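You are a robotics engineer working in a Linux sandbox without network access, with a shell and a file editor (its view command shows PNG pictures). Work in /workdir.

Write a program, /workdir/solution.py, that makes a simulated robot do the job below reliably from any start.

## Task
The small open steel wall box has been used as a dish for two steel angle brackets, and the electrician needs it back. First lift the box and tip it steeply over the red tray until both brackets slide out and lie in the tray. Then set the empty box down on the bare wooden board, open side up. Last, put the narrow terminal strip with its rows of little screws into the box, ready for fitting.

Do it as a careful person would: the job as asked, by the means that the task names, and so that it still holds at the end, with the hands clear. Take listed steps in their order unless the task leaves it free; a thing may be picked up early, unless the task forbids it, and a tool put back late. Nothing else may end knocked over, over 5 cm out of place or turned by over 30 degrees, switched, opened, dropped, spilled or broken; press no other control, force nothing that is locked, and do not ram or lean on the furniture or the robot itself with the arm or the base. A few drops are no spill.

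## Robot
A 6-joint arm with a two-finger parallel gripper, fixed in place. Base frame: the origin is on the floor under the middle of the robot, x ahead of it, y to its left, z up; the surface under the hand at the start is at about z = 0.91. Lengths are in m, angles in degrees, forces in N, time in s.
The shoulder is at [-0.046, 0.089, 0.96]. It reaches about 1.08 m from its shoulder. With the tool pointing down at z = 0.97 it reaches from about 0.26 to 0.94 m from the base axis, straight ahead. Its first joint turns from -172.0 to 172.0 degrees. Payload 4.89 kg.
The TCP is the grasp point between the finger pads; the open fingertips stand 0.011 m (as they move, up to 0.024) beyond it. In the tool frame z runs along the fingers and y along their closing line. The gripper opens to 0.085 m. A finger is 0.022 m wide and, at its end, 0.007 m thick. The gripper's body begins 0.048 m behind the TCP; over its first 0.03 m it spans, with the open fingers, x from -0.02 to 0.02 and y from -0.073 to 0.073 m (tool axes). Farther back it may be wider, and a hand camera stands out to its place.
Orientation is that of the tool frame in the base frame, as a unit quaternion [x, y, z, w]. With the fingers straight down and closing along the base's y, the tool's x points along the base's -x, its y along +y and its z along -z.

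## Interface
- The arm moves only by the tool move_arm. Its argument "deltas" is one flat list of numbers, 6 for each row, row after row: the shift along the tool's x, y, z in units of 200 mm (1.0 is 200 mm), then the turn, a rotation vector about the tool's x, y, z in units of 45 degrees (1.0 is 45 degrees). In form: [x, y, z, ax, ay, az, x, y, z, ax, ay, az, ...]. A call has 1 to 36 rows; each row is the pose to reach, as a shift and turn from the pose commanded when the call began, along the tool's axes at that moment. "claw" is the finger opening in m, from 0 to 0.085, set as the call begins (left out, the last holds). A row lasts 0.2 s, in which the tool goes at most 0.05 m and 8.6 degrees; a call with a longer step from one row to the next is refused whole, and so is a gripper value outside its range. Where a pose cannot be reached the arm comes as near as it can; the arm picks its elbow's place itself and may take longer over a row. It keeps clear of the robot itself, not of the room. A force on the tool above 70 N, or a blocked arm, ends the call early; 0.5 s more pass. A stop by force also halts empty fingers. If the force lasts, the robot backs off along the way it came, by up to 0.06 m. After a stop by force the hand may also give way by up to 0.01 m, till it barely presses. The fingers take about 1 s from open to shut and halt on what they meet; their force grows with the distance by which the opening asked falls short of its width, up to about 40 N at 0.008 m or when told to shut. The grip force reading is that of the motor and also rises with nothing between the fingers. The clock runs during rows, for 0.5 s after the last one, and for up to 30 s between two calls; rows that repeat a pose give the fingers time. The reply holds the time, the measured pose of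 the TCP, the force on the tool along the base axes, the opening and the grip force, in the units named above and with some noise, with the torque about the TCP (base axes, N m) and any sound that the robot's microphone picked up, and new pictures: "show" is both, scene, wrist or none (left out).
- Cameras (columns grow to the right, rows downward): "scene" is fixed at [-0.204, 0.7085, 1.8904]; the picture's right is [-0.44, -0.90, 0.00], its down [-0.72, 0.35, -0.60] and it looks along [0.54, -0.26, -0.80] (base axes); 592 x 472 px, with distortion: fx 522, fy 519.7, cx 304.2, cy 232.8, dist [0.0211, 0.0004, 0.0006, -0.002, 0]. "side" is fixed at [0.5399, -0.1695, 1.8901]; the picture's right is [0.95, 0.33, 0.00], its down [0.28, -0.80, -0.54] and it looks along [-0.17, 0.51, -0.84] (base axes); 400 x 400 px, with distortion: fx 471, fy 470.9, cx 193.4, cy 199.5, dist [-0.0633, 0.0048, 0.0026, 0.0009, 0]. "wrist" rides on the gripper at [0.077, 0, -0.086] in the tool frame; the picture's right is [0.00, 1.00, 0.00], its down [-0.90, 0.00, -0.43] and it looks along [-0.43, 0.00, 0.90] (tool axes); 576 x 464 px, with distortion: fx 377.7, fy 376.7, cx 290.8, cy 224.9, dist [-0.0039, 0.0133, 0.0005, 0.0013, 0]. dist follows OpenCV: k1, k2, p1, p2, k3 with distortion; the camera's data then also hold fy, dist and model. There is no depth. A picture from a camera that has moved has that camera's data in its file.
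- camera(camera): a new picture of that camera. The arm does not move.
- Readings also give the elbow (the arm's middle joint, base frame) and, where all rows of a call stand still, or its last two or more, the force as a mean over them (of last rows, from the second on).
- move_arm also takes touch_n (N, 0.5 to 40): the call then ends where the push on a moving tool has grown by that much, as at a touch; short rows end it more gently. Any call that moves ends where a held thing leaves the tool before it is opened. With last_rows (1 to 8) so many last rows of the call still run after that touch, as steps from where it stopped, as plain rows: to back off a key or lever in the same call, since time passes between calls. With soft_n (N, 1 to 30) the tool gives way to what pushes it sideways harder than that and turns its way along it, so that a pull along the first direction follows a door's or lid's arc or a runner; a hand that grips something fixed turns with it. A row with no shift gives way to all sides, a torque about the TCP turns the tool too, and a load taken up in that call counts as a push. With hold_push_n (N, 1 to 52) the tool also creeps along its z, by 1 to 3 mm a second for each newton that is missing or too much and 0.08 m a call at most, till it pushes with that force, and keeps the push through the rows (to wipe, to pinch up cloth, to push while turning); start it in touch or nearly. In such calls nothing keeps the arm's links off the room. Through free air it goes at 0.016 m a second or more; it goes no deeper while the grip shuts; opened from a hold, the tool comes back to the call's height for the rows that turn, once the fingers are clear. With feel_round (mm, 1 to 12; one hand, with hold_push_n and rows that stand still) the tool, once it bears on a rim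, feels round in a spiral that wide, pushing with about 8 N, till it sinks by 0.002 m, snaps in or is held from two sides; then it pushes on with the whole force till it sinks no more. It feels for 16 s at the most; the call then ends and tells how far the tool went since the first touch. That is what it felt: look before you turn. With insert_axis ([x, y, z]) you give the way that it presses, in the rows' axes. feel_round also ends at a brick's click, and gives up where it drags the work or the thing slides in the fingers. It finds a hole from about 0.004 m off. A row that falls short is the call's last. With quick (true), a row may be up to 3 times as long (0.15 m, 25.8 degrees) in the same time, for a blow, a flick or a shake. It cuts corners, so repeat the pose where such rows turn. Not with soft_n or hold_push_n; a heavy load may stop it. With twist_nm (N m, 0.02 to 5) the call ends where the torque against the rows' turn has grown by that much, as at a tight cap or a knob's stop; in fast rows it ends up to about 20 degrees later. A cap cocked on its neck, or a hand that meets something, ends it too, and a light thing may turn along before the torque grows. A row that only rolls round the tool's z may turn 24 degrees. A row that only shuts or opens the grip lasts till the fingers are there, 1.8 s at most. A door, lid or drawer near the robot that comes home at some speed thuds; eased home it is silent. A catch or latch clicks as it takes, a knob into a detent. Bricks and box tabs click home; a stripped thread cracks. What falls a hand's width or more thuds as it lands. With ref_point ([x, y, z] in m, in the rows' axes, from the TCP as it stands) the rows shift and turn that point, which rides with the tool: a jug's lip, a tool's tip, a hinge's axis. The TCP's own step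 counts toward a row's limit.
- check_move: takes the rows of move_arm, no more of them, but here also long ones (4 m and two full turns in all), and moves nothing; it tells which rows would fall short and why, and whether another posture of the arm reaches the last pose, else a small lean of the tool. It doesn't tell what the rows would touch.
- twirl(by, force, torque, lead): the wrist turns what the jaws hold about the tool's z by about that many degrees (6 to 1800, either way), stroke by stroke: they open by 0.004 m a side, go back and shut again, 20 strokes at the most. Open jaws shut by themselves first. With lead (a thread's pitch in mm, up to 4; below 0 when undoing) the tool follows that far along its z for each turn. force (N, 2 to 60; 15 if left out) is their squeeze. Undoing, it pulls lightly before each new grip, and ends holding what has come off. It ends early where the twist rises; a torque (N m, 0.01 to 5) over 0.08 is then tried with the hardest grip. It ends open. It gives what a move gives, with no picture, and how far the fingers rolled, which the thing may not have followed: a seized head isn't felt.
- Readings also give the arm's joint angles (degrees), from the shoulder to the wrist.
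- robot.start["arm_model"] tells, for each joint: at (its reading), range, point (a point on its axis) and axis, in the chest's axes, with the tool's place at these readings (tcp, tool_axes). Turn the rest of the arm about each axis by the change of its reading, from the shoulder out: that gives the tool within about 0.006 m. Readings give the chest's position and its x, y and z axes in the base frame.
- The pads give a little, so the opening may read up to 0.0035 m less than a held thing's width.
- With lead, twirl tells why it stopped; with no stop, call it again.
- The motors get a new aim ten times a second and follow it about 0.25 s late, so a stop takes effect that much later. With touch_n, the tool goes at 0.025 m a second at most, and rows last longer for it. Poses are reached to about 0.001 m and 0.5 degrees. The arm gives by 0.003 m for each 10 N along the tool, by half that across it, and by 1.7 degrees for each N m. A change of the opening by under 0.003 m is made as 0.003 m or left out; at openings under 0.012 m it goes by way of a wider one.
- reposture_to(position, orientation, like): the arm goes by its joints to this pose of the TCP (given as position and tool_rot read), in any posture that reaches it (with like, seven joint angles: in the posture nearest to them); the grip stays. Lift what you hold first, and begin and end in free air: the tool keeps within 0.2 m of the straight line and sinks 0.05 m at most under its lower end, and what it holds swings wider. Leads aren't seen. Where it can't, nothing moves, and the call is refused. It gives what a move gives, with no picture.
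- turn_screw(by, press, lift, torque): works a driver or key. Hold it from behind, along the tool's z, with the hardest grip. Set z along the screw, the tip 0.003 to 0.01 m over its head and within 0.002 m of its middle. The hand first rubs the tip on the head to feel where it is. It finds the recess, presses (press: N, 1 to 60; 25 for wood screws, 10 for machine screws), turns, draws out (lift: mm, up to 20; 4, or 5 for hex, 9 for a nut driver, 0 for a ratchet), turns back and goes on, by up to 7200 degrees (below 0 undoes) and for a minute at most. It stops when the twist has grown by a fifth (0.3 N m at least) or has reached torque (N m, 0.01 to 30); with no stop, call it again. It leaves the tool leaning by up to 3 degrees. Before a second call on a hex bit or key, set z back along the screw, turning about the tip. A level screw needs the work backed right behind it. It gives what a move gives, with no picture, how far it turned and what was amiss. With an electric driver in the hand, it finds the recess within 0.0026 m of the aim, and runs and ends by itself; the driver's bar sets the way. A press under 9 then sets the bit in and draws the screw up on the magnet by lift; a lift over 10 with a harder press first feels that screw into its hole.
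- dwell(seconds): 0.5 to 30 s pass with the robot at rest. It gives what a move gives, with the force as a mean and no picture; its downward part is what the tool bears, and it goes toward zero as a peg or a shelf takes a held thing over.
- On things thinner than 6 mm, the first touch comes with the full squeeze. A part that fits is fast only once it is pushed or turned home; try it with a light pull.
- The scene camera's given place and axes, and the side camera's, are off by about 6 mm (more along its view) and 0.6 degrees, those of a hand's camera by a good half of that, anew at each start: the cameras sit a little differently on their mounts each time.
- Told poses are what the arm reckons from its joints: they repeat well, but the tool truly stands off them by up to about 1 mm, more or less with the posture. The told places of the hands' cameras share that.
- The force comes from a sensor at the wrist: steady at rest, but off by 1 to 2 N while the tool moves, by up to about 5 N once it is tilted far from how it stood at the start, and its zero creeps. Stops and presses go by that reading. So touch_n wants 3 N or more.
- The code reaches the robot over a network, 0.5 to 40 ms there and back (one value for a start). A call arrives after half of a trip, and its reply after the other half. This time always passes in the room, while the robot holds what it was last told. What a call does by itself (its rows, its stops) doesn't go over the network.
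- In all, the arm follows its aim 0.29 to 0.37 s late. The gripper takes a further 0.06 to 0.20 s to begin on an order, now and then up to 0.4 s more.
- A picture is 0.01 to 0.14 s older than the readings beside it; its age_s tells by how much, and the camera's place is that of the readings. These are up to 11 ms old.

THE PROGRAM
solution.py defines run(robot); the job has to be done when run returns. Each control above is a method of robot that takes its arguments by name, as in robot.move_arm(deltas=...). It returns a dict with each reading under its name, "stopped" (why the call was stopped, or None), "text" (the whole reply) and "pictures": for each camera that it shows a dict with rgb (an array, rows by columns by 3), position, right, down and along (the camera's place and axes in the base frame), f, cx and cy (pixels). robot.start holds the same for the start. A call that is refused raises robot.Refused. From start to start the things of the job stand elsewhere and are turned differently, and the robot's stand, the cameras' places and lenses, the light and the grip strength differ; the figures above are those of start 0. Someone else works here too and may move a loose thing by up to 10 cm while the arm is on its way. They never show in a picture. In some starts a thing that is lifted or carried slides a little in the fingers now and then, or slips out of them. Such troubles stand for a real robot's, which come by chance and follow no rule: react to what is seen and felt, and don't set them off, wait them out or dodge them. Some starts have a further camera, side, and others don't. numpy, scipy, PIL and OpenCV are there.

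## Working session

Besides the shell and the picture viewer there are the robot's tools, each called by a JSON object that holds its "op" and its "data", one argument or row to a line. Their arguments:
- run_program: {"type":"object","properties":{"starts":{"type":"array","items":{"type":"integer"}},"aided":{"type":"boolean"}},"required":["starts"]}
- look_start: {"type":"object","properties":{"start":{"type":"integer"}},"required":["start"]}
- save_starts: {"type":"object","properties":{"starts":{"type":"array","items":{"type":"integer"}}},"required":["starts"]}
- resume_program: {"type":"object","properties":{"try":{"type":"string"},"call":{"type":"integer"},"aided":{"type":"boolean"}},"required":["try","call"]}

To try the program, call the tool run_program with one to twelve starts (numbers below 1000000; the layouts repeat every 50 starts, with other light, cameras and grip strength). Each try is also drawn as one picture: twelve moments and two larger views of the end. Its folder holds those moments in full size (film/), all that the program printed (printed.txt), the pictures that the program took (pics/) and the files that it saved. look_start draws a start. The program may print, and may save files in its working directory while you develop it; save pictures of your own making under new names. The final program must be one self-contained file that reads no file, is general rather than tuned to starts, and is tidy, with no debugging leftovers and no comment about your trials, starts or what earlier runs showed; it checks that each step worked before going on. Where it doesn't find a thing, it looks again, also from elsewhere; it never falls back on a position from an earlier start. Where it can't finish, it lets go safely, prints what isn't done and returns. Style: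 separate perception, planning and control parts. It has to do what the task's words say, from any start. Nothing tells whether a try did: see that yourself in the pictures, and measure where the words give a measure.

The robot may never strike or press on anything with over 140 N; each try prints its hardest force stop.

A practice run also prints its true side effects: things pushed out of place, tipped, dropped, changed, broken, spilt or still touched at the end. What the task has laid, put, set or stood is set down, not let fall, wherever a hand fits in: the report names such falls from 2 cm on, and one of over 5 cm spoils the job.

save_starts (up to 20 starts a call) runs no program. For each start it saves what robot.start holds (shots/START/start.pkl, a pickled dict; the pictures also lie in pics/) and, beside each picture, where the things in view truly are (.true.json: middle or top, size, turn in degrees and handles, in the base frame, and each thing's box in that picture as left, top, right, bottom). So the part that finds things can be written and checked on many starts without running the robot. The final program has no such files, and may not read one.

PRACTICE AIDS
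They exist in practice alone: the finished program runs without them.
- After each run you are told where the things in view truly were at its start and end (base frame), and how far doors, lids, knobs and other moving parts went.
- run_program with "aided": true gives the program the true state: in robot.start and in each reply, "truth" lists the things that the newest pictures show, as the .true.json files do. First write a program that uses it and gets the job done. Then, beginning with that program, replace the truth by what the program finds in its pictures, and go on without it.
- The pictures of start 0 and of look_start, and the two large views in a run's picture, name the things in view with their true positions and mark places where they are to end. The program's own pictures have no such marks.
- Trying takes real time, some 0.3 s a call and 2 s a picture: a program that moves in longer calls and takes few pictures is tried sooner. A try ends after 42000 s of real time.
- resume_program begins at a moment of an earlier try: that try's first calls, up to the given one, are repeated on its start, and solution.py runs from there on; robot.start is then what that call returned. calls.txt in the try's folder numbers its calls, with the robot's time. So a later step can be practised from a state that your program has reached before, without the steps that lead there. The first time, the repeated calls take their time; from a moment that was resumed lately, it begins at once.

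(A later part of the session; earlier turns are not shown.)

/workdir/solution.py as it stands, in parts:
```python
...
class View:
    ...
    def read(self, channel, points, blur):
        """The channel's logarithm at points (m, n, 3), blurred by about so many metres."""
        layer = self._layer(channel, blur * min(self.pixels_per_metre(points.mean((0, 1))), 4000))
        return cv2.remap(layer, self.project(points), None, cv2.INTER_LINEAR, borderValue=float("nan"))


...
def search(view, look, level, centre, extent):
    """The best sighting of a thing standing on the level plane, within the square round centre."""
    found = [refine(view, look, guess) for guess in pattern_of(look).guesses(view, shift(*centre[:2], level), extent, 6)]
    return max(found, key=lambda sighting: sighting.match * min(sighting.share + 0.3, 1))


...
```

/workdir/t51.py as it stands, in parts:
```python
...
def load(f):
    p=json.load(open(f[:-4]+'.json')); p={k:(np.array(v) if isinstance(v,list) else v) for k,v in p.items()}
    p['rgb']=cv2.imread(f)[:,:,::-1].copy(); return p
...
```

{"op": "run_program", "data": {
  "starts": [237,238,239,240,241,242,244,245,246,247,248,293]
}}

```text
start 237: the program ran to its end; ended at 124 s after 67 calls; force stops 0; side effects: none; picture: runs/040_start237/film.png
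truly, at the start (base frame, m): double back box middle [0.523, 0.565, 0.926], turned 45.0 degrees; odds tray middle [0.439, 0.795, 0.94], turned 157.0 degrees; angle bracket middle [0.501, 0.544, 0.934], turned 45.0 degrees; angle bracket middle [0.544, 0.586, 0.934], turned 45.0 degrees; bare skirting sample middle [0.888, 0.639, 0.919], turned -61.0 degrees; terminal strip middle [0.593, 0.339, 0.918], turned -133.0 degrees
truly, at the end (base frame, m): double back box middle [0.871, 0.626, 0.944], turned 84.0 degrees; odds tray middle [0.438, 0.794, 0.94], turned 157.0 degrees; angle bracket middle [0.375, 0.771, 0.915], turned 33.0 degrees; angle bracket middle [0.43, 0.783, 0.915], turned 45.0 degrees; bare skirting sample middle [0.888, 0.639, 0.919], turned -61.0 degrees; terminal strip middle [0.87, 0.627, 0.94], turned -97.0 degrees; far top drawer middle [0.497, 0.615, 0.759], slid to 0.0 (shut 0.0, open 0.42); tin of flux middle [0.756, 0.529, 0.932], turned 45.0 degrees
truly, parts that move: far top drawer slides from 0 (shut) to 420 (open) mm: 0 at the start, 0 to 0 on the way, 0 at the end; far middle drawer slides from 0 (shut) to 420 (open) mm: 0 at the start, 0 to 0 on the way, 0 at the end; oven mode dial turns from 0 (shut) to 270 (open) degrees: 0 at the start, 0 to 0 on the way, 0 at the end

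start 238: the program ran to its end; ended at 142 s after 78 calls; force stops 0; side effects: none; picture: runs/040_start238/film.png
truly, at the start (base frame, m): double back box middle [0.434, 0.598, 0.926], turned 45.0 degrees; odds tray middle [0.49, 0.894, 0.94], turned -1.0 degrees; angle bracket middle [0.413, 0.577, 0.934], turned 45.0 degrees; angle bracket middle [0.456, 0.619, 0.934], turned 45.0 degrees; bare skirting sample middle [0.723, 0.711, 0.919], turned -32.0 degrees; terminal strip middle [0.583, 0.527, 0.918], turned -53.0 degrees
truly, at the end (base frame, m): double back box middle [0.721, 0.71, 0.944], turned -18.0 degrees; odds tray middle [0.49, 0.894, 0.94], turned -1.0 degrees; angle bracket middle [0.386, 0.848, 0.915], turned 2.0 degrees; angle bracket middle [0.431, 0.867, 0.915], turned 27.0 degrees; bare skirting sample middle [0.723, 0.711, 0.919], turned -32.0 degrees; terminal strip middle [0.719, 0.71, 0.94], turned -15.0 degrees; tin of flux middle [0.668, 0.563, 0.932], turned 45.0 degrees; far top drawer middle [0.568, 0.615, 0.759], slid to 0.0 (shut 0.0, open 0.42)
truly, parts that move: far top drawer slides from 0 (shut) to 420 (open) mm: 0 at the start, 0 to 0 on the way, 0 at the end; far middle drawer slides from 0 (shut) to 420 (open) mm: 0 at the start, 0 to 0 on the way, 0 at the end; corner socket right switch turns from -7 (shut) to 7 (open) degrees: -7 at the start, -7 to -7 on the way, -7 at the end; corner socket left switch turns from -7 (shut) to 7 (open) degrees: -7 at the start, -7 to -7 on the way, -7 at the end

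start 239: the program ran to its end; ended at 138 s after 76 calls; force stops 0; side effects: none; picture: runs/040_start239/film.png
truly, at the start (base frame, m): double back box middle [0.552, 0.409, 0.926], turned 45.0 degrees; odds tray middle [0.519, 0.725, 0.94], turned -28.0 degrees; angle bracket middle [0.531, 0.388, 0.934], turned 45.0 degrees; angle bracket middle [0.573, 0.431, 0.934], turned 45.0 degrees; bare skirting sample middle [0.819, 0.573, 0.919], turned -73.0 degrees; terminal strip middle [0.605, 0.286, 0.918], turned 136.0 degrees
truly, at the end (base frame, m): double back box middle [0.81, 0.567, 0.944], turned 87.0 degrees; odds tray middle [0.518, 0.725, 0.94], turned -28.0 degrees; angle bracket middle [0.454, 0.707, 0.934], turned -127.0 degrees; angle bracket middle [0.531, 0.715, 0.934], turned 59.0 degrees; bare skirting sample middle [0.819, 0.573, 0.919], turned -73.0 degrees; terminal strip middle [0.81, 0.567, 0.94], turned 87.0 degrees; far top drawer middle [0.533, 0.58, 0.759], slid to 0.0 (shut 0.0, open 0.42); tin of flux middle [0.784, 0.376, 0.932], turned 45.0 degrees
truly, parts that move: far top drawer slides from 0 (shut) to 420 (open) mm: 0 at the start, 0 to 0 on the way, 0 at the end; far middle drawer slides from 0 (shut) to 420 (open) mm: 0 at the start, 0 to 0 on the way, 0 at the end

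start 240: the program ran to its end; ended at 166 s after 82 calls; force stops 0; side effects: none; picture: runs/040_start240/film.png
truly, at the start (base frame, m): double back box middle [0.496, 0.537, 0.926], turned 45.0 degrees; odds tray middle [0.519, 0.942, 0.94], turned 46.0 degrees; angle bracket middle [0.475, 0.515, 0.934], turned 45.0 degrees; angle bracket middle [0.517, 0.558, 0.934], turned 45.0 degrees; bare skirting sample middle [0.649, 0.777, 0.919], turned 145.0 degrees; terminal strip middle [0.526, 0.451, 0.918], turned 32.0 degrees
truly, at the end (base frame, m): double back box middle [0.647, 0.777, 0.944], turned -10.0 degrees; odds tray middle [0.52, 0.94, 0.94], turned 47.0 degrees; angle bracket middle [0.494, 0.836, 0.934], turned 34.0 degrees; angle bracket middle [0.491, 0.898, 0.915], turned 98.0 degrees; bare skirting sample middle [0.649, 0.777, 0.919], turned 145.0 degrees; terminal strip middle [0.645, 0.776, 0.94], turned 170.0 degrees; far top drawer middle [0.497, 0.686, 0.759], slid to 0.0 (shut 0.0, open 0.42)
truly, parts that move: oven mode dial turns from 0 (shut) to 270 (open) degrees: 0 at the start, 0 to 0 on the way, 0 at the end; far top drawer slides from 0 (shut) to 420 (open) mm: 0 at the start, 0 to 0 on the way, 0 at the end; far middle drawer slides from 0 (shut) to 420 (open) mm: 0 at the start, 0 to 0 on the way, 0 at the end

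start 241: the program ran to its end; ended at 194 s after 95 calls; force stops 0; side effects: none; picture: runs/040_start241/film.png
truly, at the start (base frame, m): double back box middle [0.391, 0.571, 0.926], turned 45.0 degrees; odds tray middle [0.436, 0.899, 0.94], turned 114.0 degrees; angle bracket middle [0.37, 0.549, 0.934], turned 45.0 degrees; angle bracket middle [0.412, 0.592, 0.934], turned 45.0 degrees; bare skirting sample middle [0.816, 0.648, 0.919], turned -50.0 degrees; terminal strip middle [0.49, 0.537, 0.918], turned 2.0 degrees
truly, at the end (base frame, m): double back box middle [0.803, 0.641, 0.944], turned 103.0 degrees; odds tray middle [0.436, 0.898, 0.94], turned 114.0 degrees; angle bracket middle [0.399, 0.872, 0.915], turned -22.0 degrees; angle bracket middle [0.439, 0.89, 0.915], turned 30.0 degrees; bare skirting sample middle [0.816, 0.648, 0.919], turned -50.0 degrees; terminal strip middle [0.801, 0.64, 0.94], turned -77.0 degrees; tin of flux middle [0.624, 0.535, 0.932], turned 45.0 degrees; far top drawer middle [0.497, 0.615, 0.759], slid to 0.0 (shut 0.0, open 0.42)
truly, parts that move: far top drawer slides from 0 (shut) to 420 (open) mm: 0 at the start, 0 to 0 on the way, 0 at the end; far middle drawer slides from 0 (shut) to 420 (open) mm: 0 at the start, 0 to 0 on the way, 0 at the end
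Setback while trying to lay the strip in the box: the strip slipped out of the fingers.

start 242: the program ran to its end; ended at 1567 s after 364 calls; force stops 0; side effects: back box2 tipped; back box2 was dropped, not set down; picture: runs/040_start242/film.png
truly, at the start (base frame, m): double back box middle [0.472, 0.56, 0.926], turned 45.0 degrees; odds tray middle [0.352, 0.668, 0.94], turned 38.0 degrees; angle bracket middle [0.451, 0.539, 0.934], turned 45.0 degrees; angle bracket middle [0.494, 0.581, 0.934], turned 45.0 degrees; bare skirting sample middle [0.83, 0.693, 0.919], turned 14.0 degrees; terminal strip middle [0.52, 0.402, 0.918], turned 81.0 degrees
truly, at the end (base frame, m): double back box middle [0.443, 0.572, 0.946], turned 47.0 degrees; odds tray middle [0.351, 0.668, 0.94], turned 38.0 degrees; angle bracket middle [0.478, 0.512, 0.911], turned 47.0 degrees; angle bracket middle [0.487, 0.577, 0.913], turned 35.0 degrees; bare skirting sample middle [0.83, 0.693, 0.919], turned 14.0 degrees; terminal strip middle [0.52, 0.402, 0.918], turned 81.0 degrees
truly, parts that move: far top drawer slides from 0 (shut) to 420 (open) mm: 0 at the start, 0 to 0 on the way, 0 at the end; far middle drawer slides from 0 (shut) to 420 (open) mm: 0 at the start, 0 to 0 on the way, 0 at the end; oven mode dial turns from 0 (shut) to 270 (open) degrees: 0 at the start, 0 to 0 on the way, 0 at the end; oven temperature dial turns from 0 (shut) to 260 (open) degrees: 0 at the start, 0 to 0 on the way, 0 at the end; ceramic hob front left knob turns from 0 (shut) to 270 (open) degrees: 0 at the start, 0 to 0 on the way, 0 at the end; ceramic hob back left knob turns from 0 (shut) to 270 (open) degrees: 0 at the start, 0 to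 0 on the way, 0 at the end; ceramic hob back right knob turns from 0 (shut) to 270 (open) degrees: 0 at the start, 0 to 0 on the way, 0 at the end; ceramic hob front right knob turns from 0 (shut) to 270 (open) degrees: 0 at the start, 0 to 0 on the way, 0 at the end
Setback while trying to tip the brackets into the tray: the box slipped out of the fingers.
Setback while trying to tip the brackets into the tray: the box slipped out of the fingers.
Setback while trying to tip the brackets into the tray: the box is nowhere to be seen.
Setback while trying to tip the brackets into the tray: the box is nowhere to be seen.
Setback while trying to tip the brackets into the tray: the box is nowhere to be seen.
Not done: tip the brackets into the tray; stand the box on the board; lay the strip in the box; make sure of the brackets in the tray

start 244: the program ran to its end; ended at 134 s after 79 calls; force stops 0; side effects: none; picture: runs/040_start244/film.png
truly, at the start (base frame, m): double back box middle [0.545, 0.658, 0.926], turned 45.0 degrees; odds tray middle [0.425, 0.952, 0.94], turned -147.0 degrees; angle bracket middle [0.524, 0.637, 0.934], turned 45.0 degrees; angle bracket middle [0.567, 0.679, 0.934], turned 45.0 degrees; bare skirting sample middle [0.671, 0.818, 0.919], turned 75.0 degrees; terminal strip middle [0.649, 0.496, 0.918], turned 112.0 degrees
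truly, at the end (base frame, m): double back box middle [0.672, 0.819, 0.944], turned 74.0 degrees; odds tray middle [0.425, 0.952, 0.94], turned -147.0 degrees; angle bracket middle [0.376, 0.851, 0.934], turned -51.0 degrees; angle bracket middle [0.37, 0.888, 0.915], turned 99.0 degrees; bare skirting sample middle [0.671, 0.818, 0.919], turned 75.0 degrees; terminal strip middle [0.672, 0.817, 0.94], turned 75.0 degrees; far top drawer middle [0.497, 0.686, 0.759], slid to 0.0 (shut 0.0, open 0.42)
truly, parts that move: far top drawer slides from 0 (shut) to 420 (open) mm: 0 at the start, 0 to 0 on the way, 0 at the end; far middle drawer slides from 0 (shut) to 420 (open) mm: 0 at the start, 0 to 0 on the way, 0 at the end; oven mode dial turns from 0 (shut) to 270 (open) degrees: 0 at the start, 0 to 0 on the way, 0 at the end

start 245: the program ran to its end; ended at 135 s after 72 calls; force stops 0; side effects: none; picture: runs/040_start245/film.png
truly, at the start (base frame, m): double back box middle [0.46, 0.573, 0.926], turned 45.0 degrees; odds tray middle [0.403, 0.824, 0.94], turned -107.0 degrees; angle bracket middle [0.439, 0.551, 0.934], turned 45.0 degrees; angle bracket middle [0.481, 0.594, 0.934], turned 45.0 degrees; bare skirting sample middle [0.72, 0.681, 0.919], turned 131.0 degrees; terminal strip middle [0.515, 0.37, 0.918], turned 139.0 degrees
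truly, at the end (base frame, m): double back box middle [0.712, 0.675, 0.944], turned -29.0 degrees; odds tray middle [0.403, 0.824, 0.94], turned -107.0 degrees; angle bracket middle [0.348, 0.746, 0.934], turned -59.0 degrees; angle bracket middle [0.372, 0.798, 0.915], turned 57.0 degrees; bare skirting sample middle [0.72, 0.681, 0.919], turned 131.0 degrees; terminal strip middle [0.71, 0.674, 0.94], turned 155.0 degrees; far top drawer middle [0.533, 0.651, 0.759], slid to 0.0 (shut 0.0, open 0.42)
truly, parts that move: far top drawer slides from 0 (shut) to 420 (open) mm: 0 at the start, 0 to 0 on the way, 0 at the end; far middle drawer slides from 0 (shut) to 420 (open) mm: 0 at the start, 0 to 0 on the way, 0 at the end

start 246: the program ran to its end; ended at 132 s after 71 calls; force stops 0; side effects: none; picture: runs/040_start246/film.png
truly, at the start (base frame, m): double back box middle [0.431, 0.602, 0.926], turned 45.0 degrees; odds tray middle [0.332, 0.8, 0.94], turned 135.0 degrees; angle bracket middle [0.409, 0.581, 0.934], turned 45.0 degrees; angle bracket middle [0.452, 0.623, 0.934], turned 45.0 degrees; bare skirting sample middle [0.538, 0.933, 0.919], turned -11.0 degrees; terminal strip middle [0.532, 0.499, 0.918], turned 14.0 degrees
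truly, at the end (base frame, m): double back box middle [0.529, 0.915, 0.944], turned 21.0 degrees; odds tray middle [0.331, 0.8, 0.94], turned 135.0 degrees; angle bracket middle [0.265, 0.823, 0.934], turned 153.0 degrees; angle bracket middle [0.311, 0.786, 0.915], turned 46.0 degrees; bare skirting sample middle [0.538, 0.933, 0.919], turned -11.0 degrees; terminal strip middle [0.528, 0.914, 0.94], turned 21.0 degrees
truly, parts that move: far top drawer slides from 0 (shut) to 420 (open) mm: 0 at the start, 0 to 0 on the way, 0 at the end; far middle drawer slides from 0 (shut) to 420 (open) mm: 0 at the start, 0 to 0 on the way, 0 at the end

start 247: the program ran to its end; ended at 149 s after 81 calls; force stops 0; side effects: none; picture: runs/040_start247/film.png
truly, at the start (base frame, m): double back box middle [0.465, 0.567, 0.926], turned 45.0 degrees; odds tray middle [0.336, 0.698, 0.94], turned 40.0 degrees; angle bracket middle [0.444, 0.546, 0.934], turned 45.0 degrees; angle bracket middle [0.487, 0.588, 0.934], turned 45.0 degrees; bare skirting sample middle [0.727, 0.768, 0.919], turned -156.0 degrees; terminal strip middle [0.472, 0.425, 0.918], turned -124.0 degrees
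truly, at the end (base frame, m): double back box middle [0.728, 0.767, 0.944], turned 23.0 degrees; odds tray middle [0.336, 0.698, 0.94], turned 40.0 degrees; angle bracket middle [0.296, 0.659, 0.934], turned -140.0 degrees; angle bracket middle [0.319, 0.697, 0.934], turned 143.0 degrees; bare skirting sample middle [0.727, 0.768, 0.919], turned -156.0 degrees; terminal strip middle [0.728, 0.766, 0.94], turned 23.0 degrees
truly, parts that move: far top drawer slides from 0 (shut) to 420 (open) mm: 0 at the start, 0 to 0 on the way, 0 at the end; far middle drawer slides from 0 (shut) to 420 (open) mm: 0 at the start, 0 to 0 on the way, 0 at the end

start 248: the program ran to its end; ended at 144 s after 80 calls; force stops 0; side effects: none; picture: runs/040_start248/film.png
truly, at the start (base frame, m): double back box middle [0.593, 0.08, 0.926], turned 0.0 degrees; odds tray middle [0.683, 0.388, 0.94], turned 120.0 degrees; angle bracket middle [0.563, 0.08, 0.934], turned 0.0 degrees; angle bracket middle [0.623, 0.08, 0.934], turned 0.0 degrees; bare skirting sample middle [0.887, -0.038, 0.919], turned -96.0 degrees; terminal strip middle [0.486, -0.124, 0.918], turned 11.0 degrees
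truly, at the end (base frame, m): double back box middle [0.879, -0.034, 0.944], turned 63.0 degrees; odds tray middle [0.681, 0.387, 0.94], turned 120.0 degrees; angle bracket middle [0.694, 0.332, 0.915], turned -60.0 degrees; angle bracket middle [0.68, 0.373, 0.915], turned 65.0 degrees; bare skirting sample middle [0.887, -0.038, 0.919], turned -96.0 degrees; terminal strip middle [0.879, -0.036, 0.94], turned 63.0 degrees
truly, parts that move: far top drawer slides from 0 (shut) to 420 (open) mm: 0 at the start, 0 to 0 on the way, 0 at the end; far middle drawer slides from 0 (shut) to 420 (open) mm: 0 at the start, 0 to 0 on the way, 0 at the end

start 293: the program ran to its end; ended at 181 s after 109 calls; force stops 0; side effects: none; picture: runs/040_start293/film.png
truly, at the start (base frame, m): double back box middle [0.494, 0.609, 0.926], turned 45.0 degrees; odds tray middle [0.311, 0.711, 0.94], turned 127.0 degrees; angle bracket middle [0.472, 0.588, 0.934], turned 45.0 degrees; angle bracket middle [0.515, 0.631, 0.934], turned 45.0 degrees; bare skirting sample middle [0.89, 0.632, 0.919], turned -17.0 degrees; terminal strip middle [0.535, 0.425, 0.918], turned -110.0 degrees
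truly, at the end (base frame, m): double back box middle [0.88, 0.626, 0.944], turned -5.0 degrees; odds tray middle [0.31, 0.709, 0.94], turned 127.0 degrees; angle bracket middle [0.316, 0.593, 0.934], turned 37.0 degrees; angle bracket middle [0.316, 0.604, 0.936], turned -114.0 degrees; bare skirting sample middle [0.89, 0.632, 0.919], turned -17.0 degrees; terminal strip middle [0.875, 0.625, 0.94], turned 1.0 degrees
truly, parts that move: far top drawer slides from 0 (shut) to 420 (open) mm: 0 at the start, 0 to 0 on the way, 0 at the end; far middle drawer slides from 0 (shut) to 420 (open) mm: 0 at the start, 0 to 0 on the way, 0 at the end; oven mode dial turns from 0 (shut) to 270 (open) degrees: 0 at the start, 0 to 0 on the way, 0 at the end
Only one bracket can be made out in the tray: the other lies on it, or else it has missed the tray.
```

```bash
cd /workdir && sed -n 18,52p runs/040_start242/calls.txt | tr '\n' ';'; python - <<'EOF'
import cv2,glob,numpy as np,json
F=sorted(glob.glob('/workdir/runs/040_start242/pics/*wrist.png'))[6:16]; ims=[]
for f in F:
    im=cv2.resize(cv2.imread(f),None,fx=.55,fy=.55); p=json.load(open(f[:-4]+'.json'))['position']
    cv2.putText(im,f[-13:-10]+' '+str(np.round(p,3)),(2,14),0,.45,(0,255,255)); ims.append(im)
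cv2.imwrite('/workdir/v/a.jpg',np.vstack([np.hstack(ims[:5]),np.hstack(ims[5:])]))
EOF
```

```text
18 23.6 s camera;19 24.0 s check_move;20 25.3 s move_arm;21 25.3 s camera;22 28.7 s move_arm;23 28.7 s camera;24 32.3 s move_arm;25 34.0 s move_arm;26 34.1 s check_move;27 37.3 s move_arm;28 40.7 s move_arm;29 40.7 s camera;30 41.0 s check_move;31 45.0 s move_arm;32 45.0 s camera;33 45.3 s check_move;34 47.1 s move_arm;35 47.1 s camera;36 47.5 s check_move;37 48.8 s move_arm;38 48.8 s camera;39 52.2 s move_arm;40 54.8 s move_arm;41 56.5 s move_arm;42 59.7 s check_move;43 61.7 s move_arm;44 61.8 s check_move;45 66.5 s move_arm;46 70.8 s move_arm;47 70.8 s camera;48 71.1 s check_move;49 75.3 s move_arm;50 75.3 s camera;51 75.5 s check_move;52 76.8 s move_arm;
```

View /workdir/v/a.jpg

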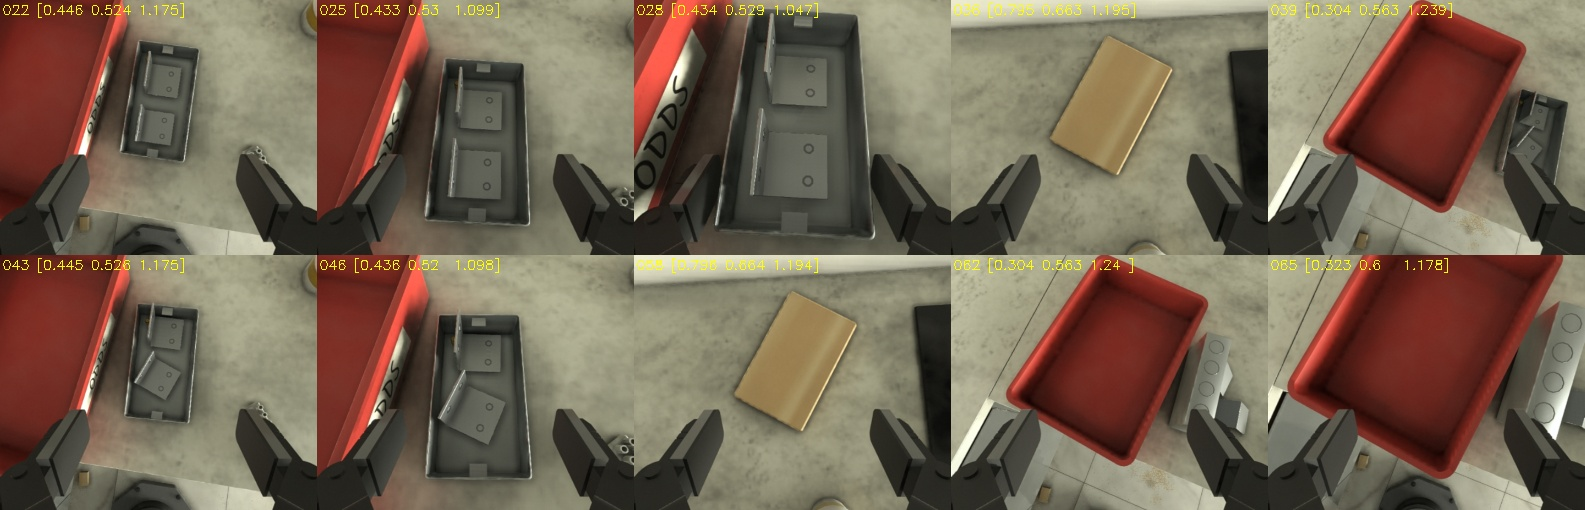

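```bash
cd /workdir && cmp solution.py runs/040_start293/solution.py && cmp solution.py runs/039_start225/solution.py && echo same && python - <<'EOF'
import ast,re,collections,cv2,glob,numpy as np
s=open('solution.py').read(); t=ast.parse(s)
defs=[n.name for n in ast.walk(t) if isinstance(n,(ast.FunctionDef,ast.ClassDef))]+[x.id for n in t.body if isinstance(n,ast.Assign) for x in n.targets if isinstance(x,ast.Name)]
print('unused:',[d for d in set(defs) if len(re.findall(r'\b'+d+r'\b',s))<2])
print('file/aid use:',re.findall(r'\bopen\(|truth|pickle|imwrite|import os|sleep',s), 'prints:',s.count('print('), 'longest line',max(map(len,s.split('\n'))))
print([l.strip()[:90] for l in s.split('\n') if re.search(r'(?i)\b(trial|start \d|earlier run|layout|debug|todo)\b',l)])
ims=[cv2.imread(f'runs/040_start{k}/film.png')[600:,:640] for k in (241,293)]
cv2.imwrite('v/a.jpg',np.hstack(ims))
EOF
```

```text
same
unused: []
file/aid use: [] prints: 3 longest line 125
[]
```

View /workdir/v/a.jpg

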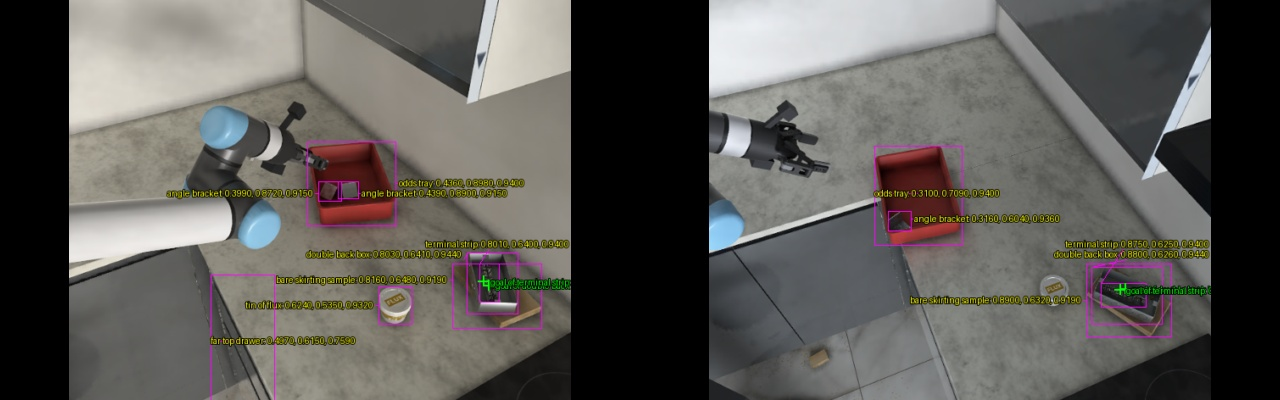

